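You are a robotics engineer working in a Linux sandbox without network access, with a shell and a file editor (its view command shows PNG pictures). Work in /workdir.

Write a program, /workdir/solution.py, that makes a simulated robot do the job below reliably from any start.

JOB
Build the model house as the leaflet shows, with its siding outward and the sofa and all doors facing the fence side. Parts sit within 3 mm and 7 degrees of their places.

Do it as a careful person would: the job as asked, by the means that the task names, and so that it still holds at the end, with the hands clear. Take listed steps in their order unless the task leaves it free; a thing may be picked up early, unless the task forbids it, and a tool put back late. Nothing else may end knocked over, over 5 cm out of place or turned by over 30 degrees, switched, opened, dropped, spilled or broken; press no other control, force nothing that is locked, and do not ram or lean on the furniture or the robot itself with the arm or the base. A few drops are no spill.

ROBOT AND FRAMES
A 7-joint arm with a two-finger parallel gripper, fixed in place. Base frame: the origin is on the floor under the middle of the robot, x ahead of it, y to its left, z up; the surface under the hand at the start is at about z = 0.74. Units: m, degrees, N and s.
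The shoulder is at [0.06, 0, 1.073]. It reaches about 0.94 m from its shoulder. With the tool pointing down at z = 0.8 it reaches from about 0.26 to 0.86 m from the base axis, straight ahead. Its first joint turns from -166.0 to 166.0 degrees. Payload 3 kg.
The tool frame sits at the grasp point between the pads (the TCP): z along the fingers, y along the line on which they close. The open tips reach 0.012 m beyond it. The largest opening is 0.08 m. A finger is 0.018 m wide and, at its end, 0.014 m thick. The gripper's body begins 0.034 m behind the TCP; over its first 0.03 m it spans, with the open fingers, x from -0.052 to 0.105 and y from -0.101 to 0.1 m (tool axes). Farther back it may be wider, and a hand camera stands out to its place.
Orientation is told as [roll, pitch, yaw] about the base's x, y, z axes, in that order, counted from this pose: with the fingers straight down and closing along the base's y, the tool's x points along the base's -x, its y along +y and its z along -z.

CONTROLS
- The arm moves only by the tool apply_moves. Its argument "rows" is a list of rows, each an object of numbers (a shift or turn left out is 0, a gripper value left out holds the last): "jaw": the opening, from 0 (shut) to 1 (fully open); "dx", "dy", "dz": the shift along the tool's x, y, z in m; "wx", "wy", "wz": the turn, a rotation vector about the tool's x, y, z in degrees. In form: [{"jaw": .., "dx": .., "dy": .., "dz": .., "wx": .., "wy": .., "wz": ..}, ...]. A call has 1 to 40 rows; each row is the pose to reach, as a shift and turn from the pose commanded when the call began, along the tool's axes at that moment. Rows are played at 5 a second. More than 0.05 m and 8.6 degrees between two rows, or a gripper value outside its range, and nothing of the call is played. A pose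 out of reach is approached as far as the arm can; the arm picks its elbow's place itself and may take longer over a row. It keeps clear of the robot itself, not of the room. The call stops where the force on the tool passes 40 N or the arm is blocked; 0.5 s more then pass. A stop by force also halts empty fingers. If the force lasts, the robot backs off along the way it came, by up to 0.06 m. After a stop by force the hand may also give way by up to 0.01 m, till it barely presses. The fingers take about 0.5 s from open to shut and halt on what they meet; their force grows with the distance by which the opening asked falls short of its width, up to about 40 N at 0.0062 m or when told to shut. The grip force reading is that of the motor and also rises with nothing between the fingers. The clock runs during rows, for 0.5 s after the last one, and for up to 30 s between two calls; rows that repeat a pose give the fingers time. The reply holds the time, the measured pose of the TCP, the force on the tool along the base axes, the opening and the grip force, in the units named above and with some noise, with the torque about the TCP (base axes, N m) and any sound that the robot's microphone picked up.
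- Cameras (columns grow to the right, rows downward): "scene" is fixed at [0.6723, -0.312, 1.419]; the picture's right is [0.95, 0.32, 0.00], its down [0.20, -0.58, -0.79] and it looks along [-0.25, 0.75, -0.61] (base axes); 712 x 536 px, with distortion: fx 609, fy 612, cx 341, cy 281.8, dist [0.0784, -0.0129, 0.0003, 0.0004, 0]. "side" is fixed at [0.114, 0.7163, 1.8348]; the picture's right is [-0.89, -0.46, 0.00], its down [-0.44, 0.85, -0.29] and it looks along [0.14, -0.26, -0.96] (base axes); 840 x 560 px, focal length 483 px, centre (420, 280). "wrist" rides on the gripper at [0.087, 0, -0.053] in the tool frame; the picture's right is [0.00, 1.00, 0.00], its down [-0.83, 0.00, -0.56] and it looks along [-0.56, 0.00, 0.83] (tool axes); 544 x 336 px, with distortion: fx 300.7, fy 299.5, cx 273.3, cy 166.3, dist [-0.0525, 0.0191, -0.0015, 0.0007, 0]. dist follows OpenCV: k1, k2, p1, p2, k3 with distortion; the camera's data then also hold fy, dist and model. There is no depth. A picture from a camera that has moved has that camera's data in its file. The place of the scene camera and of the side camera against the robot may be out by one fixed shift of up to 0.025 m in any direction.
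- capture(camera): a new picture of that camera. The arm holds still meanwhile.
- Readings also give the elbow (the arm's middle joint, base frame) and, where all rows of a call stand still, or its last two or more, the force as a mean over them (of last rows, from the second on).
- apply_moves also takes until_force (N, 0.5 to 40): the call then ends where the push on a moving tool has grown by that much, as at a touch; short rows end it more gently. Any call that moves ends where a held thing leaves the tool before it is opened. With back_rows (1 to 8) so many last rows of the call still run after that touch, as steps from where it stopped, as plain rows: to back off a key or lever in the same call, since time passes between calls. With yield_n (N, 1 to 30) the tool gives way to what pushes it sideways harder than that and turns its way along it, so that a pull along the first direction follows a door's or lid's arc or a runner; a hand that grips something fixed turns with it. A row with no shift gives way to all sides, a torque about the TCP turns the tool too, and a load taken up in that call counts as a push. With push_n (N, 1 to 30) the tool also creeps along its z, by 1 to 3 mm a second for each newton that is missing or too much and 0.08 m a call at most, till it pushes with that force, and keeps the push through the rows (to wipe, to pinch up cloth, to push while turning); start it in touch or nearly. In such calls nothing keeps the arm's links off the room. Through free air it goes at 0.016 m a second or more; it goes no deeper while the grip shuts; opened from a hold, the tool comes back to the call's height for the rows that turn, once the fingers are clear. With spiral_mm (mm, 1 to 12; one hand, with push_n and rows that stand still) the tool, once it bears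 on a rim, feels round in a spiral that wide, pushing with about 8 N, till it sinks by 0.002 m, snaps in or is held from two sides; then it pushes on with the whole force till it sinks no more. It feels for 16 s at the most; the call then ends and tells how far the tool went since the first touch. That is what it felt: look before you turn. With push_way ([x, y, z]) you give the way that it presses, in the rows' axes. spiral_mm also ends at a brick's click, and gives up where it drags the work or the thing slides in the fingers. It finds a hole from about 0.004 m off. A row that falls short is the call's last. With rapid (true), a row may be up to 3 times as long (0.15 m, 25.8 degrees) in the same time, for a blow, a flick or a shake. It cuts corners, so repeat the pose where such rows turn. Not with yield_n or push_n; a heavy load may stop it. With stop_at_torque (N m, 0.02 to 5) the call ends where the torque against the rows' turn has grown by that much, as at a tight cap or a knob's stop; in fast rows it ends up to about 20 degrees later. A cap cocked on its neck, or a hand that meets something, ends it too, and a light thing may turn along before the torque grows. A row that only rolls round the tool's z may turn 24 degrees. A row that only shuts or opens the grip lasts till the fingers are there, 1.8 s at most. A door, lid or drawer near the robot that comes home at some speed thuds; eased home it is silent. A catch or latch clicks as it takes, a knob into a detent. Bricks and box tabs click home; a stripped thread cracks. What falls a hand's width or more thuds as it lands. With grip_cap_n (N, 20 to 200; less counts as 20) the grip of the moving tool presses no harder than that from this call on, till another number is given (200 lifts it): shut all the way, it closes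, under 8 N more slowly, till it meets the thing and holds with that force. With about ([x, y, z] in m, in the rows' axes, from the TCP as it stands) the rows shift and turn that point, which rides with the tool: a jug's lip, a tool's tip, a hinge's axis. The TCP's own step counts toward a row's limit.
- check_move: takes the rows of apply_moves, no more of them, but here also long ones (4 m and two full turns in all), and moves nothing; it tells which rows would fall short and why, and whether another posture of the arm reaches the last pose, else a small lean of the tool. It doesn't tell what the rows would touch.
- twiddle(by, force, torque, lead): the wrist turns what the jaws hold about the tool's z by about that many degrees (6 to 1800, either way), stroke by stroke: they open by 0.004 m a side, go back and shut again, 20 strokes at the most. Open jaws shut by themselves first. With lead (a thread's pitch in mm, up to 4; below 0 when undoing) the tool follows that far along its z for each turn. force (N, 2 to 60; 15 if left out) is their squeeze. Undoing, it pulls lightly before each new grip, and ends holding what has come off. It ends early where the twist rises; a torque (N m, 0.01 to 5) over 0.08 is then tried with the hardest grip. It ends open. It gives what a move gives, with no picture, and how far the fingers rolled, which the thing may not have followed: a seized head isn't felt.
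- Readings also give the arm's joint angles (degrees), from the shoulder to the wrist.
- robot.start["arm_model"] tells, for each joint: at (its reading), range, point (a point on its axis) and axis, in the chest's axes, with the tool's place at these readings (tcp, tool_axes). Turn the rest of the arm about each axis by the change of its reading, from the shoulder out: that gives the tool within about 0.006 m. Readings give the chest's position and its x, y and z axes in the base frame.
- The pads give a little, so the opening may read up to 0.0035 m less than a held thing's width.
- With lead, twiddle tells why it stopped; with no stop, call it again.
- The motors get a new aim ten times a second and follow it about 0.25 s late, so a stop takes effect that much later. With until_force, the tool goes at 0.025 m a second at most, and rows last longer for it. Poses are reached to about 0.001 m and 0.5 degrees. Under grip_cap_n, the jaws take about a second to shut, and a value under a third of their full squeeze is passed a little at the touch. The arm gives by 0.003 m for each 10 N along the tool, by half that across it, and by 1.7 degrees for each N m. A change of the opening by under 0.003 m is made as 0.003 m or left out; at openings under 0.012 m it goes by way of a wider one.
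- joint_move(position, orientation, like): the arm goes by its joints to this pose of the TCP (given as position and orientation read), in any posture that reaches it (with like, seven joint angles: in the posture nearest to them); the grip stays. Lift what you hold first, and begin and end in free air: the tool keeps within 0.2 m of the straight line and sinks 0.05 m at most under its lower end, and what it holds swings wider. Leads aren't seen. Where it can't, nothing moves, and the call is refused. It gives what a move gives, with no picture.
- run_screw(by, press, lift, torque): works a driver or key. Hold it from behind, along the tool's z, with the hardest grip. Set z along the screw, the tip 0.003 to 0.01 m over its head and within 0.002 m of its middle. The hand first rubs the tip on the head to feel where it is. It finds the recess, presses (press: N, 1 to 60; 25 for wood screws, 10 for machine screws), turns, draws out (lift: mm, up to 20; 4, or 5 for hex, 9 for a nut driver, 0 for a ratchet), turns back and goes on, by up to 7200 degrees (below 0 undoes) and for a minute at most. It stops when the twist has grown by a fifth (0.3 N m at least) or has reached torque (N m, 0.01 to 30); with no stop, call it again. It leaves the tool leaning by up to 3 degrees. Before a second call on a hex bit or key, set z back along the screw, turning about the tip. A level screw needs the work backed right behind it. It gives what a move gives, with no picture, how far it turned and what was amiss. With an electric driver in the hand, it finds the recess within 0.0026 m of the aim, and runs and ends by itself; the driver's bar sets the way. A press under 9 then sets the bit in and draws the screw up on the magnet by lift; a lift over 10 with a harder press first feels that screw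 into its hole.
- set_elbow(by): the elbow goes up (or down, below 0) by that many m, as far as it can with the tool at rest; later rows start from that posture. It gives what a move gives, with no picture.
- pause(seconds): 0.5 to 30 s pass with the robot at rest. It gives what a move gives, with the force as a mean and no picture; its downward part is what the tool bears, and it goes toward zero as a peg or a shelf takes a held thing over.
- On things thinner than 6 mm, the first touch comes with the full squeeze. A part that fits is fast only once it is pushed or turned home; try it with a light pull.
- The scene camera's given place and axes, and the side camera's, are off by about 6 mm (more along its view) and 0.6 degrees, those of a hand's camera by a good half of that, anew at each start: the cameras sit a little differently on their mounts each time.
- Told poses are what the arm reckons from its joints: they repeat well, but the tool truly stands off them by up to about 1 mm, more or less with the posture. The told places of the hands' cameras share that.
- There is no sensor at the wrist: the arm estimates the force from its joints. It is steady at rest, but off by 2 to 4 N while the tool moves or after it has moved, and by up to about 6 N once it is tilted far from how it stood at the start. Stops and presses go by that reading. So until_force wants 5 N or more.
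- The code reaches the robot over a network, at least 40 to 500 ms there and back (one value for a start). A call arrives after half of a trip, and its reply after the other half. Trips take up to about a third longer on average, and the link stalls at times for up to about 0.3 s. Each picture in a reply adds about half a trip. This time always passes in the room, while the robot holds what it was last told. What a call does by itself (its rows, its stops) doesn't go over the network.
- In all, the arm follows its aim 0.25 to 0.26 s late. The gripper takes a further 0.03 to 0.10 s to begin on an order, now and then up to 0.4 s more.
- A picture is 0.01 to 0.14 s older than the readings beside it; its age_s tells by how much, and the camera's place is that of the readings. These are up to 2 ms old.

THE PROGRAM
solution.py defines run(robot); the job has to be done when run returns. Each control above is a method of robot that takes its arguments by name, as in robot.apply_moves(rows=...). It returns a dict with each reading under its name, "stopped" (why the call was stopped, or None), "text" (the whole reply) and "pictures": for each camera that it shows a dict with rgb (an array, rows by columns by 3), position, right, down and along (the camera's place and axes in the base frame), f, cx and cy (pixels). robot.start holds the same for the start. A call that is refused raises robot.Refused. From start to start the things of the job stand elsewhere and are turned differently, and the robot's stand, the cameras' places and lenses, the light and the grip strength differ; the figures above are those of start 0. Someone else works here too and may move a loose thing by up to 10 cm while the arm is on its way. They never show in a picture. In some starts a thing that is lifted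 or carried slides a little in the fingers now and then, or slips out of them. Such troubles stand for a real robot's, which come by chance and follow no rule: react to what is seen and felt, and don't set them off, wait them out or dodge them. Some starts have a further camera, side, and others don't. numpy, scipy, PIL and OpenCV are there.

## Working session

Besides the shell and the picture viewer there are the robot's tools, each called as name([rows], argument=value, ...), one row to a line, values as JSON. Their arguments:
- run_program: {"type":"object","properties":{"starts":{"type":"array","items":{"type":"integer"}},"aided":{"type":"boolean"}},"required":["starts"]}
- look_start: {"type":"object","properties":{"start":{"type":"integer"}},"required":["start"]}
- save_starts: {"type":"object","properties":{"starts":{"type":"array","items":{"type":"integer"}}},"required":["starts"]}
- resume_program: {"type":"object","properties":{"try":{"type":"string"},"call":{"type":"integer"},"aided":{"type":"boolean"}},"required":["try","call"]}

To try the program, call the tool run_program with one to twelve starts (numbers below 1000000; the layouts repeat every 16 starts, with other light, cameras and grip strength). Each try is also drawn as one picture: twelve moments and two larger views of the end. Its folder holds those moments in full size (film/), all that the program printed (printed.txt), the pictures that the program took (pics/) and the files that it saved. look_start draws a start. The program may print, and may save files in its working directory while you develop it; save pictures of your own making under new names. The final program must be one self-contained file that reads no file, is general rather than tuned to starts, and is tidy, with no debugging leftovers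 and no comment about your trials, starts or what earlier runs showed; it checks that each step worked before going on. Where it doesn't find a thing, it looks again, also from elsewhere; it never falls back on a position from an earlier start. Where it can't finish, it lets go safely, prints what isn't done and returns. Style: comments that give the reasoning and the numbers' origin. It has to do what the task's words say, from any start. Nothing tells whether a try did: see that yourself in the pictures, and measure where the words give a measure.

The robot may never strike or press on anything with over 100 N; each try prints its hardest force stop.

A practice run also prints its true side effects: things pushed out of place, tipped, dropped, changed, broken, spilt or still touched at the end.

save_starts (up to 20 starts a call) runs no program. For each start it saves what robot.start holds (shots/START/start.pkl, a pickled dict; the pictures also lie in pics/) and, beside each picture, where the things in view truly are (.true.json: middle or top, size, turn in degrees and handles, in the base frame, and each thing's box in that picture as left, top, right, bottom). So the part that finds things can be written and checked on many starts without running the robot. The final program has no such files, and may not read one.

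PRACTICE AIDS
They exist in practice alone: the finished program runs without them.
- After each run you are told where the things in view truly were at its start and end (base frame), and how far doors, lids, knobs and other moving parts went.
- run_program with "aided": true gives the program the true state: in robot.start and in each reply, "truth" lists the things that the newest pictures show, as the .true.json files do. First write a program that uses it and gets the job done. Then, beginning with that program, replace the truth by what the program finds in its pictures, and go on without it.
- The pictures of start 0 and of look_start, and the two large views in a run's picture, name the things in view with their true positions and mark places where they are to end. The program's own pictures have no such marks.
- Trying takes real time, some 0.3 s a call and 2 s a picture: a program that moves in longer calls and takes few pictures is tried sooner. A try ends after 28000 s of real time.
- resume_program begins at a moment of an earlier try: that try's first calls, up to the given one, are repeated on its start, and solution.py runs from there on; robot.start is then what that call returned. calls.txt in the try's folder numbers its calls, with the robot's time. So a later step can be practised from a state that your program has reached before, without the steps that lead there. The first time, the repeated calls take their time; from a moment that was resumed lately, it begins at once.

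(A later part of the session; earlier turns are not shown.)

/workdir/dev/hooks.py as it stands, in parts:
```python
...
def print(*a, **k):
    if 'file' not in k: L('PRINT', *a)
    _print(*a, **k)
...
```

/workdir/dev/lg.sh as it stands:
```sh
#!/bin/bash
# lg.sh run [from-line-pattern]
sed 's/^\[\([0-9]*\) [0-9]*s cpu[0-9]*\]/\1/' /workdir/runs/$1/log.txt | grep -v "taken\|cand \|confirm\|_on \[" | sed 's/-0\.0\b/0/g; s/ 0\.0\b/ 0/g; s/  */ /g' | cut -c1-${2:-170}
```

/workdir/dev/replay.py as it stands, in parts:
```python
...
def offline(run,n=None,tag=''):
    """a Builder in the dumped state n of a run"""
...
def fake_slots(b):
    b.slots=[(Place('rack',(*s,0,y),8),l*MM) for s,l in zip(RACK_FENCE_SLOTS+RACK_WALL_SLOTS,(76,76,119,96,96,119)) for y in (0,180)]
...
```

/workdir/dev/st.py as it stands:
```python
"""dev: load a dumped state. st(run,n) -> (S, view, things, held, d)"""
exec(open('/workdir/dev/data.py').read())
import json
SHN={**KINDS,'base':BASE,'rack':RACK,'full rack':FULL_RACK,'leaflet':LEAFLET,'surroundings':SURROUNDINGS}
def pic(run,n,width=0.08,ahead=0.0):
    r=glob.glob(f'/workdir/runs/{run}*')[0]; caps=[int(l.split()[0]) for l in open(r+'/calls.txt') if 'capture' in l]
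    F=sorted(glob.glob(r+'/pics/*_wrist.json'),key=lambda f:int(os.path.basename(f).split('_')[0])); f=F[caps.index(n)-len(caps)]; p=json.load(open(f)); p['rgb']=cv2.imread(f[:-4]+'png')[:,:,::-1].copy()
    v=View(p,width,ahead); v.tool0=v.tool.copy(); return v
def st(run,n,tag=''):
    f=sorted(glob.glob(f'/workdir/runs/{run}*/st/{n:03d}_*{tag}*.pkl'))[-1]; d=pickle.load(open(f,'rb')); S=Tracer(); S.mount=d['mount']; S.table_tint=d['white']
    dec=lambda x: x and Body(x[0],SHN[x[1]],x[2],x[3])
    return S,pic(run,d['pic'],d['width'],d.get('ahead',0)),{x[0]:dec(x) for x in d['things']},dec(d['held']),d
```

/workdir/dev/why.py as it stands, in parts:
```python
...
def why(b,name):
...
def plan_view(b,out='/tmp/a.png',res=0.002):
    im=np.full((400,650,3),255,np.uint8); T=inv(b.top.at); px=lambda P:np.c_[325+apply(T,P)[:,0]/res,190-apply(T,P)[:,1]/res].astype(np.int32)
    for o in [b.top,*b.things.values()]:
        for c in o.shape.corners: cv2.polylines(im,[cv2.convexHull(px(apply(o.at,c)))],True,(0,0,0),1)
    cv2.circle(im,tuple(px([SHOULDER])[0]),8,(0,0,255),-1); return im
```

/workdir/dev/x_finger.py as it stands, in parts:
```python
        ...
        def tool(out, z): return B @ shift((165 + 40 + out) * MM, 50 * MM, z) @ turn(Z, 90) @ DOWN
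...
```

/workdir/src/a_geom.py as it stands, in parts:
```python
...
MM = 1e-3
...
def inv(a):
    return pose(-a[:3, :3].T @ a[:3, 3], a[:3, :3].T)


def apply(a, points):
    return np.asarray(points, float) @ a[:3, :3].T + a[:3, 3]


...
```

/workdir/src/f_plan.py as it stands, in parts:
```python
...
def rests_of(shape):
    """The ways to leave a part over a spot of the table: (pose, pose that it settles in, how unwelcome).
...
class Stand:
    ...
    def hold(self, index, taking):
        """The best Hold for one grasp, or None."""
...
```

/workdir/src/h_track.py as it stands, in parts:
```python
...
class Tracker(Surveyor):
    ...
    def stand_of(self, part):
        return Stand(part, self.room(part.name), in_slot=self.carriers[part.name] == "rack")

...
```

run_program(starts=[208,209,210,211,213,214])

```text
start 208: the program ran to its end; ended at 986 s after 387 calls; force stops 0; side effects: none; picture: runs/027_start208/film.png
truly, at the start (base frame, m): garden base middle [0.279, 0.522, 0.75], turned -49.0 degrees; end wall middle [-0.067, 0.662, 0.789], turned -48.0 degrees; end wall middle [-0.033, 0.692, 0.789], turned -48.0 degrees; window wall middle [0.0, 0.722, 0.785], turned -48.0 degrees; door wall middle [-0.1, 0.632, 0.785], turned -48.0 degrees; fence panel middle [0.021, 0.801, 0.768], turned -48.0 degrees; fence panel middle [0.081, 0.734, 0.768], turned -48.0 degrees; model sofa middle [0.013, 0.53, 0.753], turned -120.0 degrees; model water heater middle [0.213, 0.342, 0.763], turned 147.0 degrees; attic floor middle [0.787, 0.31, 0.753], turned -36.0 degrees; house roof middle [0.48, 0.347, 0.768], turned -44.0 degrees; chimney middle [0.367, 0.302, 0.761], turned 49.0 degrees; model garage middle [0.623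, 0.244, 0.762], turned -53.0 degrees; garage roof middle [0.625, 0.429, 0.748], turned -157.0 degrees; model pool middle [0.163, 0.398, 0.75], turned 86.0 degrees; model doghouse middle [0.423, 0.262, 0.755], turned -95.0 degrees
truly, at the end (base frame, m): garden base middle [0.279, 0.521, 0.75], turned -49.0 degrees; end wall middle [0.216, 0.649, 0.791], turned -139.0 degrees; end wall middle [0.298, 0.553, 0.791], turned 40.0 degrees; window wall middle [0.291, 0.63, 0.787], turned 130.0 degrees; door wall middle [0.222, 0.572, 0.787], turned -49.0 degrees; fence panel middle [0.133, 0.556, 0.77], turned -50.0 degrees; fence panel middle [0.194, 0.485, 0.77], turned -49.0 degrees; model sofa middle [0.251, 0.619, 0.768], turned -49.0 degrees; model water heater middle [0.289, 0.584, 0.776], turned 145.0 degrees; attic floor middle [0.256, 0.601, 0.835], turned 130.0 degrees; house roof middle [0.256, 0.601, 0.858], turned -50.0 degrees; chimney middle [0.29, 0.561, 0.877], turned 40.0 degrees; model garage middle [0.338, 0.52, 0.777], turned -49.0 degrees; garage roof middle [0.338, 0.52, 0.8], turned -49.0 degrees; model pool middle [0.399, 0.46, 0.765], turned 126.0 degrees; model doghouse middle [0.325, 0.398, 0.77], turned -49.0 degrees

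start 209: the program ran to its end; ended at 927 s after 365 calls; force stops 0; side effects: none; picture: runs/027_start209/film.png
truly, at the start (base frame, m): garden base middle [0.348, 0.436, 0.75], turned -47.0 degrees; end wall middle [0.064, 0.606, 0.789], turned -29.0 degrees; end wall middle [0.086, 0.646, 0.789], turned -29.0 degrees; window wall middle [0.108, 0.685, 0.785], turned -29.0 degrees; door wall middle [0.042, 0.567, 0.785], turned -29.0 degrees; fence panel middle [0.101, 0.766, 0.768], turned -29.0 degrees; fence panel middle [0.18, 0.723, 0.768], turned -29.0 degrees; model sofa middle [0.354, 0.107, 0.753], turned 75.0 degrees; model water heater middle [0.245, 0.318, 0.763], turned 59.0 degrees; attic floor middle [0.794, 0.217, 0.753], turned 44.0 degrees; house roof middle [0.449, 0.157, 0.768], turned -41.0 degrees; chimney middle [0.286, 0.256, 0.761], turned 37.0 degrees; model garage middle [0.437, 0.014, 0.762], turned -149.0 degrees; garage roof middle [0.581, 0.025, 0.748], turned 154.0 degrees; model pool middle [0.194, 0.25, 0.75], turned -113.0 degrees; model doghouse middle [0.652, 0.277, 0.755], turned 163.0 degrees
truly, at the end (base frame, m): garden base middle [0.348, 0.436, 0.75], turned -47.0 degrees; end wall middle [0.278, 0.56, 0.791], turned -137.0 degrees; end wall middle [0.365, 0.468, 0.791], turned 43.0 degrees; window wall middle [0.355, 0.545, 0.787], turned 133.0 degrees; door wall middle [0.289, 0.484, 0.787], turned -47.0 degrees; fence panel middle [0.265, 0.396, 0.77], turned -47.0 degrees; fence panel middle [0.2, 0.464, 0.77], turned -46.0 degrees; model sofa middle [0.315, 0.533, 0.768], turned -47.0 degrees; model water heater middle [0.355, 0.5, 0.776], turned 74.0 degrees; attic floor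 middle [0.322, 0.515, 0.835], turned 133.0 degrees; house roof middle [0.322, 0.515, 0.858], turned -47.0 degrees; chimney middle [0.358, 0.477, 0.877], turned 43.0 degrees; model garage middle [0.408, 0.439, 0.777], turned -47.0 degrees; garage roof middle [0.408, 0.439, 0.8], turned -47.0 degrees; model pool middle [0.471, 0.381, 0.765], turned -156.0 degrees; model doghouse middle [0.4, 0.314, 0.77], turned -47.0 degrees

start 210: the program ran to its end; ended at 858 s after 363 calls; force stops 0; side effects: none; picture: runs/027_start210/film.png
truly, at the start (base frame, m): garden base middle [0.275, 0.456, 0.75], turned -55.0 degrees; end wall middle [-0.009, 0.635, 0.789], turned -39.0 degrees; end wall middle [0.019, 0.67, 0.789], turned -39.0 degrees; window wall middle [0.047, 0.705, 0.785], turned -39.0 degrees; door wall middle [-0.037, 0.599, 0.785], turned -39.0 degrees; fence panel middle [0.054, 0.786, 0.768], turned -39.0 degrees; fence panel middle [0.125, 0.73, 0.768], turned -39.0 degrees; model sofa middle [0.009, 0.468, 0.753], turned 41.0 degrees; model water heater middle [0.62, 0.226, 0.763], turned -45.0 degrees; attic floor middle [0.515, 0.281, 0.753], turned -51.0 degrees; house roof middle [0.381, 0.149, 0.768], turned 133.0 degrees; chimney middle [0.532, 0.403, 0.761], turned 4.0 degrees; model garage middle [0.648, 0.152, 0.762], turned 141.0 degrees; garage roof middle [0.775, 0.294, 0.748], turned 20.0 degrees; model pool middle [0.159, 0.315, 0.75], turned 21.0 degrees; model doghouse middle [0.537, 0.112, 0.755], turned -139.0 degrees
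truly, at the end (base frame, m): garden base middle [0.275, 0.456, 0.75], turned -55.0 degrees; end wall middle [0.224, 0.589, 0.791], turned -145.0 degrees; end wall middle [0.296, 0.486, 0.791], turned 35.0 degrees; window wall middle [0.297, 0.563, 0.787], turned 126.0 degrees; door wall middle [0.224, 0.511, 0.787], turned -55.0 degrees; fence panel middle [0.133, 0.504, 0.77], turned -54.0 degrees; fence panel middle [0.187, 0.428, 0.77], turned -55.0 degrees; model sofa middle [0.256, 0.557, 0.768], turned -54.0 degrees; model water heater middle [0.291, 0.519, 0.776], turned 3.0 degrees; attic floor middle [0.26, 0.537, 0.835], turned -55.0 degrees; house roof middle [0.26, 0.537, 0.858], turned -55.0 degrees; chimney middle [0.29, 0.494, 0.877], turned 35.0 degrees; model garage middle [0.335, 0.45, 0.777], turned -54.0 degrees; garage roof middle [0.335, 0.45, 0.8], turned 126.0 degrees; model pool middle [0.39, 0.385, 0.765], turned 63.0 degrees; model doghouse middle [0.311, 0.329, 0.77], turned -54.0 degrees

start 211: the program ran to its end; ended at 1155 s after 496 calls; force stops 0; side effects: none; picture: runs/027_start211/film.png
truly, at the start (base frame, m): garden base middle [0.333, 0.487, 0.75], turned -46.0 degrees; end wall middle [0.084, 0.72, 0.789], turned -54.0 degrees; end wall middle [0.12, 0.747, 0.789], turned -54.0 degrees; window wall middle [0.157, 0.773, 0.785], turned -54.0 degrees; door wall middle [0.048, 0.693, 0.785], turned -54.0 degrees; fence panel middle [0.185, 0.85, 0.768], turned -54.0 degrees; fence panel middle [0.238, 0.777, 0.768], turned -54.0 degrees; model sofa middle [0.134, 0.42, 0.753], turned -65.0 degrees; model water heater middle [0.046, 0.474, 0.763], turned -138.0 degrees; attic floor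 middle [0.783, 0.393, 0.753], turned 134.0 degrees; house roof middle [0.534, 0.311, 0.768], turned -119.0 degrees; chimney middle [0.426, 0.096, 0.761], turned 148.0 degrees; model garage middle [0.692, 0.155, 0.762], turned 58.0 degrees; garage roof middle [0.41, 0.167, 0.748], turned -46.0 degrees; model pool middle [0.221, 0.336, 0.75], turned -104.0 degrees; model doghouse middle [0.65, 0.266, 0.755], turned 94.0 degrees
truly, at the end (base frame, m): garden base middle [0.333, 0.487, 0.75], turned -46.0 degrees; end wall middle [0.262, 0.61, 0.791], turned -136.0 degrees; end wall middle [0.35, 0.52, 0.791], turned 44.0 degrees; window wall middle [0.338, 0.596, 0.787], turned 134.0 degrees; door wall middle [0.273, 0.534, 0.787], turned -46.0 degrees; fence panel middle [0.185, 0.513, 0.77], turned -46.0 degrees; fence panel middle [0.25, 0.446, 0.77], turned -46.0 degrees; model sofa middle [0.299, 0.583, 0.768], turned -46.0 degrees; model water heater middle [0.339, 0.55, 0.776], turned -168.0 degrees; attic floor middle [0.306, 0.565, 0.835], turned 134.0 degrees; house roof middle [0.305, 0.565, 0.858], turned -46.0 degrees; chimney middle [0.341, 0.528, 0.877], turned 134.0 degrees; model garage middle [0.393, 0.49, 0.777], turned -46.0 degrees; garage roof middle [0.393, 0.49, 0.8], turned 134.0 degrees; model pool middle [0.457, 0.434, 0.765], turned -56.0 degrees; model doghouse middle [0.386, 0.366, 0.77], turned -46.0 degrees
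attic floor: it doesn't go in

start 213: the program ran to its end; ended at 980 s after 402 calls; force stops 0; side effects: none; picture: runs/027_start213/film.png
truly, at the start (base frame, m): garden base middle [0.557, -0.172, 0.75], turned -136.0 degrees; end wall middle [0.687, 0.163, 0.789], turned -114.0 degrees; end wall middle [0.728, 0.144, 0.789], turned -114.0 degrees; window wall middle [0.769, 0.126, 0.785], turned -114.0 degrees; door wall middle [0.646, 0.181, 0.785], turned -114.0 degrees; fence panel middle [0.849, 0.138, 0.768], turned -114.0 degrees; fence panel middle [0.812, 0.057, 0.768], turned -114.0 degrees; model sofa middle [0.483, -0.006, 0.753], turned 113.0 degrees; model water heater middle [0.268, -0.157, 0.763], turned -69.0 degrees; attic floor middle [0.362, -0.528, 0.753], turned -95.0 degrees; house roof middle [0.268, -0.332, 0.768], turned -128.0 degrees; chimney middle [0.212, -0.169, 0.761], turned 28.0 degrees; model garage middle [0.154, -0.277, 0.762], turned 146.0 degrees; garage roof middle [0.055, -0.38, 0.748], turned -89.0 degrees; model pool middle [0.514, 0.079, 0.75], turned 105.0 degrees; model doghouse middle [0.131, -0.473, 0.755], turned 68.0 degrees
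truly, at the end (base frame, m): garden base middle [0.557, -0.172, 0.75], turned -136.0 degrees; end wall middle [0.681, -0.101, 0.791], turned 134.0 degrees; end wall middle [0.59, -0.188, 0.791], turned -46.0 degrees; window wall middle [0.667, -0.177, 0.787], turned 44.0 degrees; door wall middle [0.605, -0.112, 0.787], turned -136.0 degrees; fence panel middle [0.584, -0.024, 0.77], turned -136.0 degrees; fence panel middle [0.517, -0.089, 0.77], turned -136.0 degrees; model sofa middle [0.654, -0.138, 0.768], turned -136.0 degrees; attic floor middle [0.636, -0.144, 0.835], turned 44.0 degrees; house roof middle [0.636, -0.144, 0.858], turned -136.0 degrees; chimney middle [0.599, -0.181, 0.877], turned 134.0 degrees; model garage middle [0.56, -0.232, 0.777], turned -136.0 degrees; garage roof middle [0.56, -0.231, 0.8], turned 45.0 degrees; model pool middle [0.504, -0.295, 0.765], turned 117.0 degrees; model doghouse middle [0.437, -0.225, 0.77], turned -136.0 degrees; leaflet middle [0.725, -0.375, 0.873], turned -135.0 degrees
sofa: it isn't where it was

start 214: the program ran to its end; ended at 1238 s after 461 calls; force stops 0; side effects: none; picture: runs/027_start214/film.png
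truly, at the start (base frame, m): garden base middle [0.56, 0.282, 0.75], turned 89.0 degrees; end wall middle [0.43, 0.623, 0.789], turned -90.0 degrees; end wall middle [0.475, 0.623, 0.789], turned -90.0 degrees; window wall middle [0.52, 0.623, 0.785], turned -90.0 degrees; door wall middle [0.385, 0.623, 0.785], turned -90.0 degrees; fence panel middle [0.588, 0.669, 0.768], turned -90.0 degrees; fence panel middle [0.588, 0.579, 0.768], turned -90.0 degrees; model sofa middle [0.33, 0.476, 0.753], turned -145.0 degrees; model water heater middle [0.377, 0.317, 0.763], turned 32.0 degrees; attic floor middle [0.612, 0.014, 0.753], turned -79.0 degrees; house roof middle [0.453, 0.022, 0.768], turned -3.0 degrees; chimney middle [0.341, 0.124, 0.761], turned -30.0 degrees; model garage middle [0.575, -0.203, 0.762], turned -51.0 degrees; garage roof middle [0.398, -0.199, 0.748], turned -172.0 degrees; model pool middle [0.351, 0.236, 0.75], turned 12.0 degrees; model doghouse middle [0.735, -0.177, 0.755], turned 125.0 degrees
truly, at the end (base frame, m): garden base middle [0.56, 0.281, 0.75], turned 89.0 degrees; end wall middle [0.523, 0.144, 0.791], turned -1.0 degrees; end wall middle [0.525, 0.271, 0.791], turned 179.0 degrees; window wall middle [0.479, 0.208, 0.787], turned -91.0 degrees; door wall middle [0.569, 0.206, 0.787], turned 89.0 degrees; fence panel middle [0.588, 0.669, 0.768], turned -90.0 degrees; fence panel middle [0.588, 0.579, 0.768], turned -90.0 degrees; model sofa middle [0.516, 0.19, 0.768], turned 89.0 degrees; model water heater middle [0.51, 0.242, 0.776], turned 13.0 degrees; attic floor middle [0.524, 0.207, 0.835], turned -91.0 degrees; house roof middle [0.524, 0.207, 0.858], turned 88.0 degrees; chimney middle [0.341, 0.124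, 0.761], turned -30.0 degrees; model garage middle [0.517, 0.322, 0.777], turned 89.0 degrees; garage roof middle [0.517, 0.323, 0.8], turned -91.0 degrees; model pool middle [0.511, 0.407, 0.765], turned -92.0 degrees; model doghouse middle [0.809, 0.008, 0.754], turned 84.0 degrees
door wall: it slipped out of the fingers
garage roof: it slipped out of the fingers
garage roof: it isn't where it was
doghouse: it slipped out of the fingers
doghouse: the arm can't get there
doghouse: the arm can't get there
doghouse: the arm can't get there
doghouse: the arm can't get there
doghouse: the arm can't get there
doghouse: the arm can't get there
doghouse: the arm can't get there
Stopped: the doghouse couldn't be built in. Not done: doghouse, chimney, right fence, left fence
```

```bash
cd /workdir && grep -nE "TAKE|PRINT|PLACED|trace|PUSH" runs/027_start214/log.txt | cut -c1-220 | tail -50; cat dev/lg2.sh; cat dev/hooks.py
```

```text
127:[222 543s cpu111]   PLACED sofa e0.83 p0.28 -0.2 -0.4 0.2 0.3 0.4 0.8 
128:[222 543s cpu112]   PLACED heater e0.80 p0.32 -0.1 0.0 -0.0 -0.0 -0.2 0.6 
129:[222 543s cpu114]   PLACED wall 2 e0.85 p0.62 0.7 0.1 -0.2 0.2 -0.5 -0.0 
130:[222 543s cpu115]   PLACED wall 3 e0.88 p0.65 0.6 0.2 0.1 0.2 -0.3 -0.2 
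131:[222 543s cpu117]   PLACED wall 1 e0.83 p0.82 -0.0 -0.6 0.1 -0.5 -0.0 -0.0 
132:[222 543s cpu119]   PLACED wall 4 e0.93 p0.43 0.5 0.6 0.1 0.4 0.2 -0.1 
133:[222 543s cpu121]   PLACED garage e0.89 p0.52 -0.4 -0.1 -0.1 -0.1 -0.0 0.3 
134:[222 543s cpu121] TAKE attic floor c1.1 w50 a168 at [ 0.  0. 24.] lean -0 j7 -9 up [0. 0. 1.]
144:[243 599s cpu126]   PLACED attic floor e0.80 p0.86 -0.5 -0.1 0.1 0.2 0.1 -0.2 
145:[243 599s cpu128] TAKE garage roof c1.8 w72 a144 at [ 0.  0. 11.] lean 10 j7 -21 up [0. 0. 1.]
151:[254 626s cpu129] PRINT garage roof: it slipped out of the fingers
154:[262 642s cpu143]   trace garage roof e0.78 p0.83 [ 0.527 -0.171  0.746] up [-0.02  0.11 -0.99] 
155:[271 676s cpu155]   trace garage roof e0.69 p0.78 [ 0.527 -0.171  0.748] up [-0.05  0.03 -1.  ] 
156:[271 676s cpu159] TAKE garage roof c3.9 w72 a80 at [-18.   0.  -7.] lean -3 j7 86 up [-0.05  0.03 -1.  ]
164:[291 733s cpu163]   PLACED garage roof e0.62 p0.85 -0.0 0.9 0.5 2.0 -0.6 -0.0 
165:[291 733s cpu167] TAKE garage roof c11.5 w54 a64 at [ 0. 31. -7.] lean -20 j7 -127 up [ 0.  0. -1.]
173:[310 776s cpu170]   PLACED garage roof e0.74 p0.77 0.9 0.6 -1.0 0.3 0.2 -0.1 
174:[310 776s cpu175] TAKE garage roof c4.7 w54 a160 at [0. 0. 7.] lean -30 j7 -138 up [-0.  1.  0.]
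182:[329 817s cpu179]   PLACED garage roof e0.37 p0.66 -1.4 1.6 0.7 0.6 1.3 -2.5 
183:[329 817s cpu184] TAKE garage roof c1.3 w54 a147 at [0. 0. 9.] lean 10 j7 70 up [ 0.   -0.34  0.94]
186:[336 843s cpu185] PRINT garage roof: it isn't where it was
189:[344 858s cpu201]   trace garage roof e0.83 p0.67 [0.361 0.403 0.748] up [-0.02  0.01  1.  ] 
190:[353 894s cpu215]   trace garage roof e0.83 p0.61 [0.361 0.403 0.748] up [ 0.01 -0.01  1.  ] 
191:[353 894s cpu216] TAKE garage roof c1.8 w72 a144 at [ 0.  0. 11.] lean 10 j7 6 up [ 0. -0.  1.]
201:[373 950s cpu220]   PLACED garage roof e0.86 p0.66 -0.5 0.3 0.4 0.3 -0.0 -0.1 
203:[381 967s cpu225]   PLACED attic floor e0.81 p0.76 -0.3 -0.3 0.0 -0.3 -0.0 -0.1 
204:[381 967s cpu228]   PLACED garage roof e0.83 p0.53 0.3 -0.4 1.0 -0.4 0.5 -0.4 
205:[381 967s cpu229] TAKE house roof c1.2 w12 a224 at [-8.  0. 54.] lean -0 j7 6 up [0. 0. 1.]
214:[400 1016s cpu234]   PLACED house roof e0.71 p0.80 -0.4 -0.5 0.8 -1.4 0.5 -0.7 
215:[400 1016s cpu235] TAKE pool c2.4 w50 a72 at [ 0.  0. 20.] lean -0 j7 -3 up [0. 0. 1.]
230:[423 1068s cpu239]   PLACED pool e0.88 p0.76 -0.5 -0.1 0.1 0.3 0.2 1.1 
231:[423 1068s cpu241] TAKE doghouse c1.1 w28 a256 at [ 0.  0. 19.] lean -0 j7 -141 up [0. 0. 1.]
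236:[434 1094s cpu242] PRINT doghouse: it slipped out of the fingers
239:[442 1112s cpu257]   trace doghouse e0.79 p0.46 [0.81  0.009 0.754] up [-0.  1. -0.] 
240:[446 1135s cpu266]   trace doghouse e0.88 p0.36 [0.81  0.009 0.754] up [ 0.    1.   -0.01] 
241:[446 1135s cpu278] PUSH doghouse by [ -8. -74.   0.] stance [ 73.  16. -18.]
244:[448 1161s cpu278] PRINT doghouse: the arm can't get there
245:[448 1161s cpu288] PUSH doghouse by [ -8. -74.   0.] stance [ 73.  16. -18.]
248:[450 1174s cpu288] PRINT doghouse: the arm can't get there
249:[450 1174s cpu300] PUSH doghouse by [ -8. -74.   0.] stance [ 73.  16. -18.]
252:[452 1188s cpu300] PRINT doghouse: the arm can't get there
253:[452 1188s cpu309] PUSH doghouse by [ -8. -74.   0.] stance [ 73.  16. -18.]
256:[454 1200s cpu309] PRINT doghouse: the arm can't get there
257:[454 1200s cpu319] PUSH doghouse by [ -8. -74.   0.] stance [ 73.  16. -18.]
260:[456 1212s cpu319] PRINT doghouse: the arm can't get there
261:[456 1212s cpu329] PUSH doghouse by [ -8. -74.   0.] stance [ 73.  16. -18.]
264:[458 1224s cpu329] PRINT doghouse: the arm can't get there
265:[458 1224s cpu339] PUSH doghouse by [ -8. -74.   0.] stance [ 73.  16. -18.]
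268:[460 1237s cpu339] PRINT doghouse: the arm can't get there
269:[460 1237s cpu339] PRINT Stopped: the doghouse couldn't be built in. Not done: doghouse, chimney, right fence, left fence
#!/bin/bash
# lg2.sh run from to : compact part of a log
sh /workdir/dev/lg.sh $1 400 | awk -v a=$2 -v b=$3 '$1>=a && $1<=b' | grep -v "see_stand\|push10 ok\|push5 ok" | sed -E 's/\| slid e[0-9.]+ p[0-9.]+( -?[0-9.]+){6}//; s/vs truth/vt/; s/ j \[.*//; s/ \[\] F/ F/; s/call apply_moves//; s/\[ +/[/g; s/\. / /g; s/\.\]/]/g' | cut -c1-${4:-165}
_wrap(Surveyor, 'candidates', after=lambda s, r, c, v, name, *a: L('cand', name, [_F(f) for f in r]))
_wrap(Surveyor, 'confirm', after=lambda s, r, c, v, f: L('  confirm', f.body.name, r is not None))
_wrap(Surveyor, 'calibrate', after=lambda s, r, c: L('calibrated', fmt(inv(TOLD_MOUNT) @ s.sight.mount), 'table %.4f' % s.table, _vs_truth(s.things['base'], s)))
_wrap(Surveyor, 'survey', after=lambda s, r, c: (L('surveyed', [(_sn(b.shape), round(wrap(yaw_of(b.at) - yaw_of(s.things['rack'].at)))) for b in s.things.values() if 'wall' in b.name]), _dump(s, 'survey')))
_wrap(Mover, 'go_round', before=lambda s, *a: L('GO ROUND'))
def _lean(t): return np.degrees(np.arccos(-t[2, 2] * 0.99999)) * (1 if t[2, 0] > 0 else -1)
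def _leg(s, leg):
    g = leg.grasp; t = leg.start.at @ leg.take.like @ g.tool
    L('TAKE', leg.start.name, 'c%.1f w%.0f a%d at %s lean %.0f j7 %.0f up %s' % (leg.cost, g.width / MM, g.area, np.round(g.tool[:3, 3] / MM), _lean(t), reach_for(t)[0][6], np.round(leg.start.at[2, :3], 2)))
_wrap(Builder, 'take', before=_leg, after=lambda s, r, c, leg: L('  taken w %.1f off %s' % (s.arm.width / MM, fmt(s.held.at @ leg.grasp.tool))))
def _sd(s, place):
    h = s.hold_at(place)
    if h and place.carrier in (None, 'rack') or h and abs(_lean(s.goal(place) @ h.like @ s.leg.grasp.tool)) > 5: L('  TO', place.carrier, np.round(place.at[:2, 3] / MM), 'up', np.round(place.rest[2, :3], 2), 'lean %.0f' % _lean(s.goal(place) @ h.like @ s.leg.grasp.tool))
_wrap(Builder, 'set_down', before=_sd)
_wrap(Builder, 'do', before=lambda s, step: _dump(s, 'do_' + step.name.replace(' ', '_')))
_wrap(Tracker, 'see_part', after=lambda s, r, c, v, n: (L('  see_part', _F(r), fmt(inv(s.things[n].at) @ r.body.at), _vs_truth(r.body, s)), _dump(s, 'part')))
_wrap(Tracker, 'see_stand', before=lambda s, v, n: (s.things[n], _S['n']), after=lambda s, r, c, v, n: L('  see_stand' if c[1] == _S['n'] else '  STAND SOUGHT', n, _F(s.sight.judge(v, s.things[n], s.others(n))), fmt(inv(c[0].at) @ s.things[n].at)))
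_wrap(Finder, 'locate', after=lambda s, r, c, *a, **k: _S.setdefault('found', []).append(r[0]))
def _seen(s, r, c, v, n, p):
    f = max(_S['found'], key=lambda f: f.merit + LEAD / 2 * s.sits(f.body, p))
    L('  PLACED' if r else '  NOT PLACED', n, _F(f), fmt(inv(s.things[n].at) @ f.body.at), _vs_truth(f.body, s)); len(v) <= 2 and _dump(s, 'placed')
_wrap(Tracker, 'seen_at', before=lambda *a: _S.update(found=[]), after=_seen)
def _after_go(s, r, c, path, opening=None, row=0, **o):
    if o.get('until_force'): L('  push%d' % o['until_force'], 'ok' if r else 'STOP', 'at-end %s F %s' % (np.round((s.at[:3, 3] - path[-1][:3, 3]) * 1000, 1), s.force))
_wrap(Arm, 'go', after=_after_go)
_wrap(Tracker, 'see_held', before=lambda s, v, blocked: s.held, after=lambda s, r, c, v, blocked: (L('  see_held', _F(s.sight.judge([v], s.held, s.others(c.name))), fmt(s.held.at @ inv(c.at)), 'MOVED' if np.abs(apply(s.held.at, c.shape.hull) - apply(c.at, c.shape.hull)).max() > 0.002 else '', _vs_truth(s.held.moved(s.arm.at @ s.held.at), s)), _dump(s, 'held')))
_wrap(Arm, 'feel_down', before=lambda s, *a: s.at, after=lambda s, r, c, *a: L('  SPIRAL', np.round((s.at - c)[:3, 3] * 1000, 1), fmt(inv(c) @ s.at)))
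_wrap(Surveyor, 'fences_on', after=lambda s, r, c, *a: L('  fences_on', [_F(f) for f in r]))
_wrap(Surveyor, 'walls_on', after=lambda s, r, c, *a: L('  walls_on', [_F(f) for f in r]))
_wrap(Arm, 'look', after=lambda s, r, c: setattr(r, 'n', _S['n']))
def _traced(sight, r, c, views, body, others, ground, hints, entry):
    b = _S['b']; L('  trace', body.name, _F(r), np.round(apply(r.body.at, body.shape.middle), 3), 'up', np.round(r.body.at[2, :3], 2), _vs_truth(r.body, b))
    _dump(b, 'trace', views=[(v.n, v.opening) for v in views], old=(body.name, _sn(body.shape), body.at), corner=ground.corner, span=len(ground.low) * CELL / 2, hints=hints, entry=entry, result=r.body.at)
_wrap(Tracer, 'trace', after=_traced)
_wrap(Builder, '__init__', after=lambda s, r, c, robot: _S.update(b=s))
_wrap(Builder, 'finish', after=lambda s, r, c: (L('DONE', len(s.done), 'MB', __import__('resource').getrusage(0).ru_maxrss // 1024), _dump(s, 'end')))
_print = print
def print(*a, **k):
    if 'file' not in k: L('PRINT', *a)
    _print(*a, **k)
_wrap(Pusher, 'plan_push', after=lambda s, r, c, part: (L('PUSH', part.name, 'by', np.round((r[1] - r[0])[:3, 3] / MM), 'stance', np.round(stance(r[0]))), _dump(s, 'push')))
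```

View /workdir/runs/027_start214/film.png

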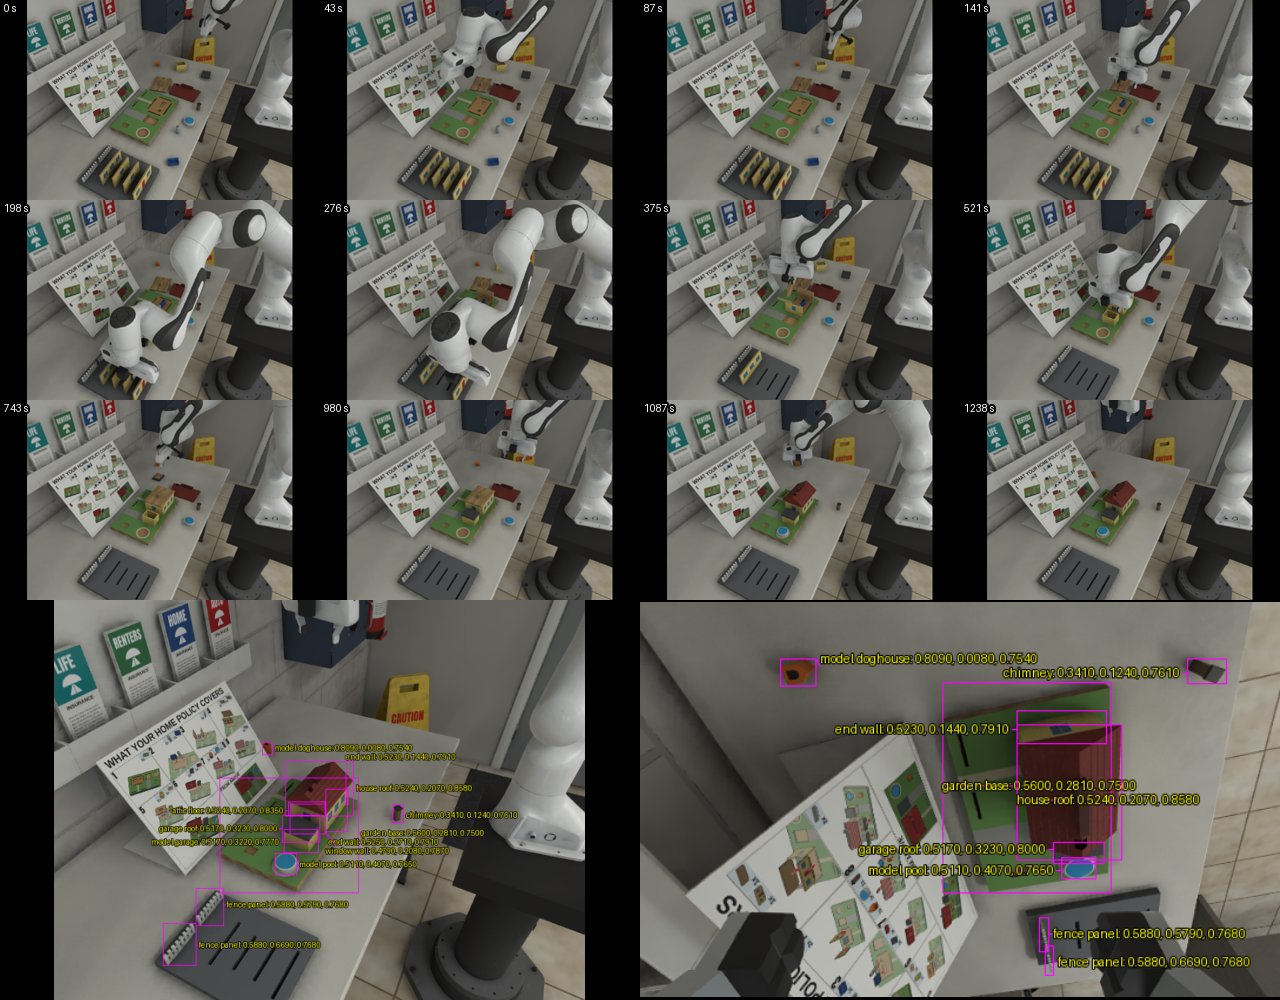

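```bash
cd /workdir && cat dev/replay.py dev/why.py dev/mc.py; ls runs/027_start214/st | tail -12; sed -n 228,246p runs/027_start214/log.txt | cut -c1-200
```

```text
"""dev: offline survey from a run's recorded pictures"""
exec(open('/workdir/dev/st.py').read())
for _m in sorted(glob.glob('/workdir/src/[g-z]_*.py')): exec(compile(open(_m).read(),_m,'exec'),globals())
def all_views(run):
    r=glob.glob(f'/workdir/runs/{run}*')[0]; return [pic(run,int(l.split()[0])) for l in open(r+'/calls.txt') if 'capture' in l]
class Fake:
    class Refused(Exception): pass
    def __init__(s,run):
        k=int(run.split('start')[1])%16; s.start=pickle.load(open(f'/workdir/shots/{k}/start.pkl','rb')); s.start.setdefault('stopped',None)
def offline(run,n=None,tag=''):
    """a Builder in the dumped state n of a run"""
    b=Builder(Fake(run))
    if n is not None:
        f=sorted(glob.glob(f'/workdir/runs/{run}*/st/{n:03d}_*{tag}*.pkl'))[0]; d=pickle.load(open(f,'rb')); dec=lambda x: x and Body(x[0],SHN[x[1]],x[2],x[3])
        b.things={x[0]:dec(x) for x in d['things']}; b.carriers=d['carriers']; b.held=dec(d['held']); b.sight.mount=d['mount']; b.sight.table_tint=d['white']
        b.table=d['table']; b.used=b.built={'base':'base','rack':'rack',**d['built']}; b.arm.aim=d['aim']; b.arm.at=d['at']; b.arm.width=d['width']; b.arm.skew=d['skew']; b.unknown=TALLEST['loose part']; b.views=[]; b.d=d
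        b.top=Body('table',TABLE_TOP,d['top'] if 'top' in d else b.things['leaflet'].at@shift(0,-0.09)); b.put(Body('surroundings',SURROUNDINGS,b.top.at))
    return b
def replay(run):
    b=Builder(Fake(run)); V=all_views(run); b.V=V
    b.look_at=lambda *a: V.pop(0) if V else None
    return b
def mosaic(b,views,frame,xr=(-0.8,0.8),yr=(-0.75,0.4),res=0.003):
    xs,ys=np.meshgrid(np.arange(*xr,res),np.arange(yr[1],yr[0],-res)); P=apply(frame,np.c_[xs.ravel(),ys.ravel(),0*xs.ravel()]); P[:,2]=b.table
    out=np.zeros((len(P),3)); best=np.full(len(P),9.)
    for v in views:
        q=apply(inv(v.tool@b.sight.mount),P); uv,ok=v.pixels(q); ok&=uv[:,1]<FINGER_ROW; dist=np.linalg.norm(q,axis=1); ok&=dist<best
        out[ok]=sample(v.rgb,uv[ok]); best[ok]=dist[ok]
    im=np.ascontiguousarray((255*(out.reshape(xs.shape+(3,))[:,:,::-1]/255)**0.75).astype(np.uint8))
    px=lambda p:(np.c_[(apply(inv(frame),p)[:,0]-xr[0])/res,(yr[1]-apply(inv(frame),p)[:,1])/res]).astype(np.int32)
    return im,px
def fake_slots(b):
    b.slots=[(Place('rack',(*s,0,y),8),l*MM) for s,l in zip(RACK_FENCE_SLOTS+RACK_WALL_SLOTS,(76,76,119,96,96,119)) for y in (0,180)]
def find_state(run,tag): return int(os.path.basename(sorted(glob.glob(f'/workdir/runs/{run}/st/*{tag}*.pkl'))[0])[:3])
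def leg_text(b,r):
    if not r: return 'NO WAY'
    c,leg,place=r; g=leg.grasp; T=[a@h.like@g.tool for a,h in ((leg.start.at,leg.take),(b.goal(place),Stand(leg.start.moved(b.goal(place)),b.room(leg.start.name)).hold(leg.index,False)))]
    return 'total %.1f leg %.1f w%.0f a%d at %s lean %.0f/%.0f -> %s %s up %s'%(c,leg.cost,g.width/MM,g.area,np.round(g.tool[:3,3]/MM),*[np.degrees(np.arccos(-t[2,2]*0.99999))*(1 if t[2,0]>0 else -1) for t in T],place.carrier,np.round(place.at[:2,3]/MM),np.round(place.rest[2,:3],1))
"""why(b, name): which tests kill the grasps on a part"""
exec(open('/workdir/dev/replay.py').read())
import collections
def why(b,name):
    part=b.things[name]; room=b.room(name); S=Stand(part,room); C=collections.Counter(); best={}
    ks,idx=np.nonzero(np.isfinite(S.bounds)); print('grasps',S.bounds.size,'pass cheap',len(ks))
    sel=np.random.default_rng(0).permutation(len(ks))[:1500]
    for k,i in zip(ks[sel],idx[sel]):
        g=S.grasps[i]; tool=part.at@part.shape.likes[k]@g.tool; pts=finger_points(float(np.clip(g.width+4*MM,12.5*MM,FULL_OPENING)))
        fg=room.gap(apply(tool,pts),0.02); hg=room.hand_gap(tool,*reach_for(tool)[1:],0.02)
        who=min(b.others(name),key=lambda o:Room([o],0).hand_gap(tool,*reach_for(tool)[1:],0.05)).name if hg<4*MM else ''
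        whof=min(b.others(name),key=lambda o:Room([o],0).gap(apply(tool,pts),0.05)).name if fg<1*MM else ''
        key=('fingers:'+whof if whof else 'hand:'+who if who else 'ok' if S.judge(k,i,True) else 'own'); C[key]+=1
        best[key]=max(best.get(key,-9),round((fg if whof else hg)/MM,1))
    print(dict(C),best)
def plan_view(b,out='/tmp/a.png',res=0.002):
    im=np.full((400,650,3),255,np.uint8); T=inv(b.top.at); px=lambda P:np.c_[325+apply(T,P)[:,0]/res,190-apply(T,P)[:,1]/res].astype(np.int32)
    for o in [b.top,*b.things.values()]:
        for c in o.shape.corners: cv2.polylines(im,[cv2.convexHull(px(apply(o.at,c)))],True,(0,0,0),1)
    cv2.circle(im,tuple(px([SHOULDER])[0]),8,(0,0,255),-1); return im
"""mc.py seed count: random landing places -> is there a route?"""
exec(open('/workdir/dev/why.py').read())
RUNS=['018_start0','018_start3','018_start5','018_start6','020_start14','020_start17','020_start25']
def OLD_RESTS(shape):
    out=[]
    for side in SIDES_UP:
        points = apply(side, shape.hull - shape.middle); ly=shift(z=-points[:, 2].min()) @ side @ pose(-shape.middle); points=apply(ly,shape.hull); foot = points[points[:, 2] < 1 * MM, :2]
        if np.degrees(np.arctan2(min(foot.max(0).min(), -foot.min(0).max()), apply(ly, shape.middle)[2]))>2.5: out.append(ly)
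    return out
def case(seed):
    rng=np.random.default_rng(seed); run=RUNS[rng.integers(len(RUNS))]; step=STEPS[rng.integers(len(STEPS))]
    b=offline(run,find_state(run,'do_'+step.name.replace(' ','_')+'.'[:0]),'do_'+step.name.replace(' ','_')); fake_slots(b)
    name=[t.name for t in b.things.values() if t.shape is step.shape and t.name not in b.used.values()][0]; part=b.things[name]; sh=part.shape
    a,z=part.at[:3,3],b.goal(step.place)[:3,3]; others=[*b.others(name),b.top]
    rests=OLD_RESTS(sh); thin=sh not in LOOSE.values()
    if thin: rests=[r for r in rests if abs(r[2,1])>0.9]
    if name in ('attic floor','house roof'): rests=rests[:1]
    for _ in range(500):
        share=rng.choice([rng.uniform(),0,1],p=[0.5,0.15,0.35]); p=a+share*(z-a)+rng.normal(size=3)*0.025
        rest=rests[0] if not thin and rng.uniform()<0.5 else rests[rng.integers(len(rests))]
        at=flat(p[0],p[1],2,rng.uniform(0,360))@rest; P=apply(at,skin_of(sh)); low=P[P[:,2]<2.0015]
        ends=P*[1,1,0]+[0,0,0.5]; eye=np.r_[p[:2],100]; H=100-99.5*cast(eye,ends,others)[0]; drop=(P[:,2]-H).min(); lowH=H[P[:,2]<2.0015]
        on=low[np.abs(2-drop-lowH)<0.002]
        if len(on)<0.7*len(low) or 2-drop>0.9 or 2-drop<0.7: continue
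        b.put(part.moved(raised(at,-drop))); return b,run,step,name
if __name__=='__main__':
    for seed in map(int,sys.argv[1:]) if len(sys.argv)!=3 else range(int(sys.argv[1]),int(sys.argv[2])):
        c=case(seed)
        if not c: continue
        b,run,step,name=c; t=time.time(); part=b.things[name]; r=b.route(part,step.place)
        print(seed,run[4:],step.name,'in base',np.round(apply(inv(b.things['base'].at)@part.at,part.shape.middle)/MM),'up',np.round(part.at[2,:3]),leg_text(b,r),'%.0fs'%(time.time()-t),flush=True)
448_push.pkl
450_do_doghouse.pkl
450_push.pkl
452_do_doghouse.pkl
452_push.pkl
454_do_doghouse.pkl
454_push.pkl
456_do_doghouse.pkl
456_push.pkl
458_do_doghouse.pkl
458_push.pkl
461_end.pkl
[417 1054s cpu238]   see_stand base e0.74 p0.65 -0.0 0.2 -0.2 -0.0 0.0 -0.1
[423 1068s cpu238]   see_stand base e0.87 p0.84 0.0 -0.1 0.1 -0.1 0.1 0.0
[423 1068s cpu239]   PLACED pool e0.88 p0.76 -0.5 -0.1 0.1 0.3 0.2 1.1 
[423 1068s cpu241] TAKE doghouse c1.1 w28 a256 at [ 0.  0. 19.] lean -0 j7 -141 up [0. 0. 1.]
[428 1082s cpu241]   see_part e0.77 p0.70 0.2 0.3 0.4 -0.0 -0.0 -0.3 
[430 1087s cpu241]   push10 ok at-end [-0.   0.2 -0.2] F [0.1 0.8 1.8]
[433 1091s cpu241]   taken w 28.0 off 0.2 0.0 -0.2 0.0 -0.0 0.0
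[434 1094s cpu242]   call apply_moves {} stopped: stopped in row 12: the held thing left the tool; the commanded pose is now the measured one ['heard: thud'] F [0.8, 0.0, 1.0] w 0.0 j [-6.5, 29.6, 24.
[434 1094s cpu242] PRINT doghouse: it slipped out of the fingers
[442 1112s cpu242]   see_stand base e0.94 p0.84 -0.1 -0.6 -0.2 0.2 -0.1 0.0
[442 1112s cpu242]   see_stand rack e0.67 p0.76 1.4 0.0 -0.8 -0.2 -0.2 0.3
[442 1112s cpu257]   trace doghouse e0.79 p0.46 [0.81  0.009 0.754] up [-0.  1. -0.] 
[446 1135s cpu266]   trace doghouse e0.88 p0.36 [0.81  0.009 0.754] up [ 0.    1.   -0.01] 
[446 1135s cpu278] PUSH doghouse by [ -8. -74.   0.] stance [ 73.  16. -18.]
[446 1135s cpu278] GO ROUND
[448 1161s cpu278]   call joint_move  stopped: None [] F [1.9, -0.9, -0.4] w 0.08 j [-16.7, 0.1, 19.7, 108.2, -0.3, 71.6, -72.8] 
[448 1161s cpu278] PRINT doghouse: the arm can't get there
[448 1161s cpu288] PUSH doghouse by [ -8. -74.   0.] stance [ 73.  16. -18.]
[448 1161s cpu288] GO ROUND
```

```bash
cd /workdir && cat > /tmp/t1.py <<'E'
exec(open('/workdir/dev/why.py').read())
b=offline('027_start214',446,'push'); fake_slots(b)
d=b.things['doghouse']; print(np.round(d.at,2)); print('in table',apply(inv(b.top.at),d.at[:3,3]),'in leaflet',apply(inv(b.things['leaflet'].at),d.at[:3,3]))
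why(b,'doghouse')
S=b.stand_of(d)
ok=[i for i in range(len(S.grasps)) if np.isfinite(S.bounds[:,i]).any() and S.hold(i,True)]
print(len(ok))
import collections
print(collections.Counter((round(S.grasps[i].width/MM),tuple(np.round(S.grasps[i].tool[:3,2],1))) for i in ok))
for r in rests_of(d.shape): print(np.round(r[0][2,:3],2),r[2])
im=plan_view(b); cv2.imwrite('/tmp/a.png',cv2.resize(im,None,fx=1.5,fy=1.5))
E
python /tmp/t1.py
```

```text
[[-0.1  -0.   -0.99  0.83]
 [-0.99  0.    0.1   0.01]
 [ 0.    1.   -0.    0.75]
 [ 0.    0.    0.    1.  ]]
in table [0.246 0.194 0.014] in leaflet [0.309 0.115 0.01 ]
grasps 8684 pass cheap 445
{'hand:leaflet': 356, 'hand:surroundings': 53, 'hand:house roof': 36} {'hand:leaflet': np.float64(-7.8), 'hand:surroundings': np.float64(-8.3), 'hand:house roof': -9}
0
Counter()
[0. 0. 1.] 1.7758328669207755
[0. 1. 0.] 1.7620735544577089
[ 0. -1.  0.] 1.7620735544577089
[-1.  0.  0.] 1.9090991040456178
[1. 0. 0.] 1.9090991040456178
[0.   0.17 0.98] 2.8030303030303028
[0.   0.34 0.94] 3.9347826086956523
[0.   0.59 0.81] 6.5285714285714285
[ 0.   -0.17  0.98] 2.8030303030303028
[ 0.   -0.34  0.94] 3.9347826086956523
[ 0.   -0.59  0.81] 6.5285714285714285
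[-0.17  0.    0.98] 2.8846153846153846
[-0.34  0.    0.94] 4.125
[-0.48  0.    0.87] 5.828571428571429
[0.17 0.   0.98] 2.8846153846153846
[0.34 0.   0.94] 4.125
[0.48 0.   0.87] 5.828571428571429
```

```bash
cd /workdir && grep -n "TAKE attic" runs/027_start211/log.txt; awk '/TAKE attic/{f=1} /TAKE garage roof/{f=0} f' runs/027_start211/log.txt | cut -c1-150 | head -90
```

```text
107:[194 440s cpu103] TAKE attic floor c4.7 w50 a140 at [ 0.  1. 26.] lean -20 j7 -23 up [0. 0. 1.]
136:[284 652s cpu141] TAKE attic floor c1.1 w50 a168 at [ 0.  0. 24.] lean -0 j7 0 up [0. 0. 1.]
[194 440s cpu103] TAKE attic floor c4.7 w50 a140 at [ 0.  1. 26.] lean -20 j7 -23 up [0. 0. 1.]
[198 461s cpu104]   see_part e0.61 p0.83 0.2 -0.2 -0.1 -0.0 0.1 0.0 
[200 466s cpu104]   push10 ok at-end [-0.  -0.2 -0.4] F [-2.3 -1.4  0.7]
[203 470s cpu104]   taken w 49.4 off -0.3 0.0 -0.3 0.0 0.1 0.0
[203 470s cpu104]   TO base [-75.  35.] up [0. 0. 1.] lean -20
[205 475s cpu105]   see_held e0.75 p0.75 0.3 -0.0 0.2 0.0 0.3 -0.2  
[213 491s cpu109]   STAND SOUGHT base e0.29 p0.50 -0.1 0.0 -0.4 0.0 0.0 -0.1
[216 500s cpu110]   see_held e0.74 p0.74 0.0 -0.0 -0.0 -0.0 0.0 -0.0  
[219 506s cpu110]   call set_elbow {'by': 0.2} stopped: None [] F [0.2, -0.2, -1.8] w 0.0494 j [116.7, 2.8, -55.3, 116.2, 20.1, 66.2, 71.8] 
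[222 511s cpu110]   call set_elbow {'by': 0.2} stopped: None [] F [0.0, -2.2, 0.6] w 0.0494 j [110.1, 1.5, -49.8, 114.5, 1.1, 80.7, -0.4] 
[226 517s cpu113]   STAND SOUGHT base e0.42 p0.50 -0.1 0.1 -0.0 -0.0 -0.1 0.0
[229 528s cpu114]   see_held e0.75 p0.78 -0.0 -0.0 0.0 -0.1 0.0 -0.0  
[230 531s cpu115]   call set_elbow {'by': 0.2} stopped: None [] F [-1.7, -0.4, 0.7] w 0.0494 j [86.5, 22.6, -19.5, 126.6, -6.1, 13.6, 31.4] 
[238 545s cpu119]   STAND SOUGHT base e0.51 p0.50 0.1 -0.1 -0.0 0.0 0.1 -0.0
[241 556s cpu120]   see_held e0.74 p0.77 -0.0 -0.0 0.0 -0.0 -0.0 -0.0  
[249 571s cpu125]   STAND SOUGHT base e0.36 p0.50 -0.1 -0.0 0.0 -0.0 0.0 0.1
[252 582s cpu126]   see_held e0.75 p0.75 -0.0 -0.0 0.0 -0.0 0.0 -0.0  
[255 588s cpu126]   call set_elbow {'by': 0.2} stopped: None [] F [-1.0, -1.4, 0.0] w 0.0494 j [113.7, 2.9, -52.2, 116.0, 19.7, 66.3, 72.2] 
[258 593s cpu126]   call set_elbow {'by': 0.2} stopped: None [] F [-0.6, -1.9, 0.4] w 0.0494 j [107.5, 1.2, -47.1, 114.7, 1.1, 80.7, -0.3] 
[262 600s cpu131]   STAND SOUGHT base e0.35 p0.50 0.2 -0.0 0.0 -0.0 -0.0 -0.1
[265 611s cpu132]   see_held e0.77 p0.76 -0.0 -0.0 -0.0 -0.0 0.0 0.0  
[266 614s cpu132]   call set_elbow {'by': 0.2} stopped: None [] F [-1.3, -0.1, -0.4] w 0.0494 j [102.2, 26.0, -33.2, 126.3, 16.4, 14.0, 14.7] 
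[274 628s cpu137]   STAND SOUGHT base e0.32 p0.50 -0.1 -0.0 -0.2 -0.0 -0.0 0.1
[274 628s cpu137] PRINT attic floor: it doesn't go in
[274 628s cpu138]   TO None [-225. -270.] up [0. 0. 1.] lean -20
[276 639s cpu139]   see_held e0.59 p0.76 -0.1 -0.0 0.0 -0.0 -0.0 -0.0  
[278 644s cpu139]   push5 ok at-end [-0.3 -0.1 -0.6] F [ 0.  -0.5 -1. ]
[279 646s cpu139]   push5 STOP at-end [-0.8 -0.3  2.1] F [ 0.  -1.9  1.3]
[284 652s cpu141]   PLACED attic floor e0.66 p0.86 0.3 0.4 -0.3 0.1 0.1 -0.0 
[284 652s cpu141] TAKE attic floor c1.1 w50 a168 at [ 0.  0. 24.] lean -0 j7 0 up [0. 0. 1.]
[288 660s cpu142]   see_part e0.67 p0.85 0.4 0.4 -0.2 0.0 0.1 -0.0 
[290 664s cpu142]   push10 ok at-end [-0.4  0.1 -0.4] F [-1.9 -0.4  1.8]
[293 669s cpu142]   taken w 49.4 off 0.1 0.0 -0.4 0.0 -0.1 0.0
[295 672s cpu143]   see_held e0.62 p0.85 0.1 0.0 0.0 -0.2 0.2 -0.0  
[295 672s cpu143]   see_stand base e0.81 p0.78 0.4 0.2 0.3 -0.0 0.0 0.0
[297 677s cpu143]   push5 ok at-end [-0.5  0.1  0.4] F [-0.5 -1.6  2.4]
[298 680s cpu143]   push5 STOP at-end [ 0.3 -0.   2.5] F [-1.1 -1.1  2.7]
[303 687s cpu143]   see_stand base e0.85 p0.91 -0.2 0.3 -0.1 -0.1 0.0 -0.1
[303 687s cpu146]   PLACED attic floor e0.74 p0.83 -0.1 0.1 0.0 0.3 0.1 0.1 
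[311 706s cpu146]   see_stand base e0.87 p0.91 -0.2 -0.4 0.2 0.1 -0.0 0.1
[311 706s cpu150]   PLACED garage e0.86 p0.68 0.1 -0.3 -0.0 -0.5 -0.2 -0.3 
[311 706s cpu154]   PLACED attic floor e0.64 p0.78 0.3 0.2 -0.0 -0.2 0.0 -0.0 
```

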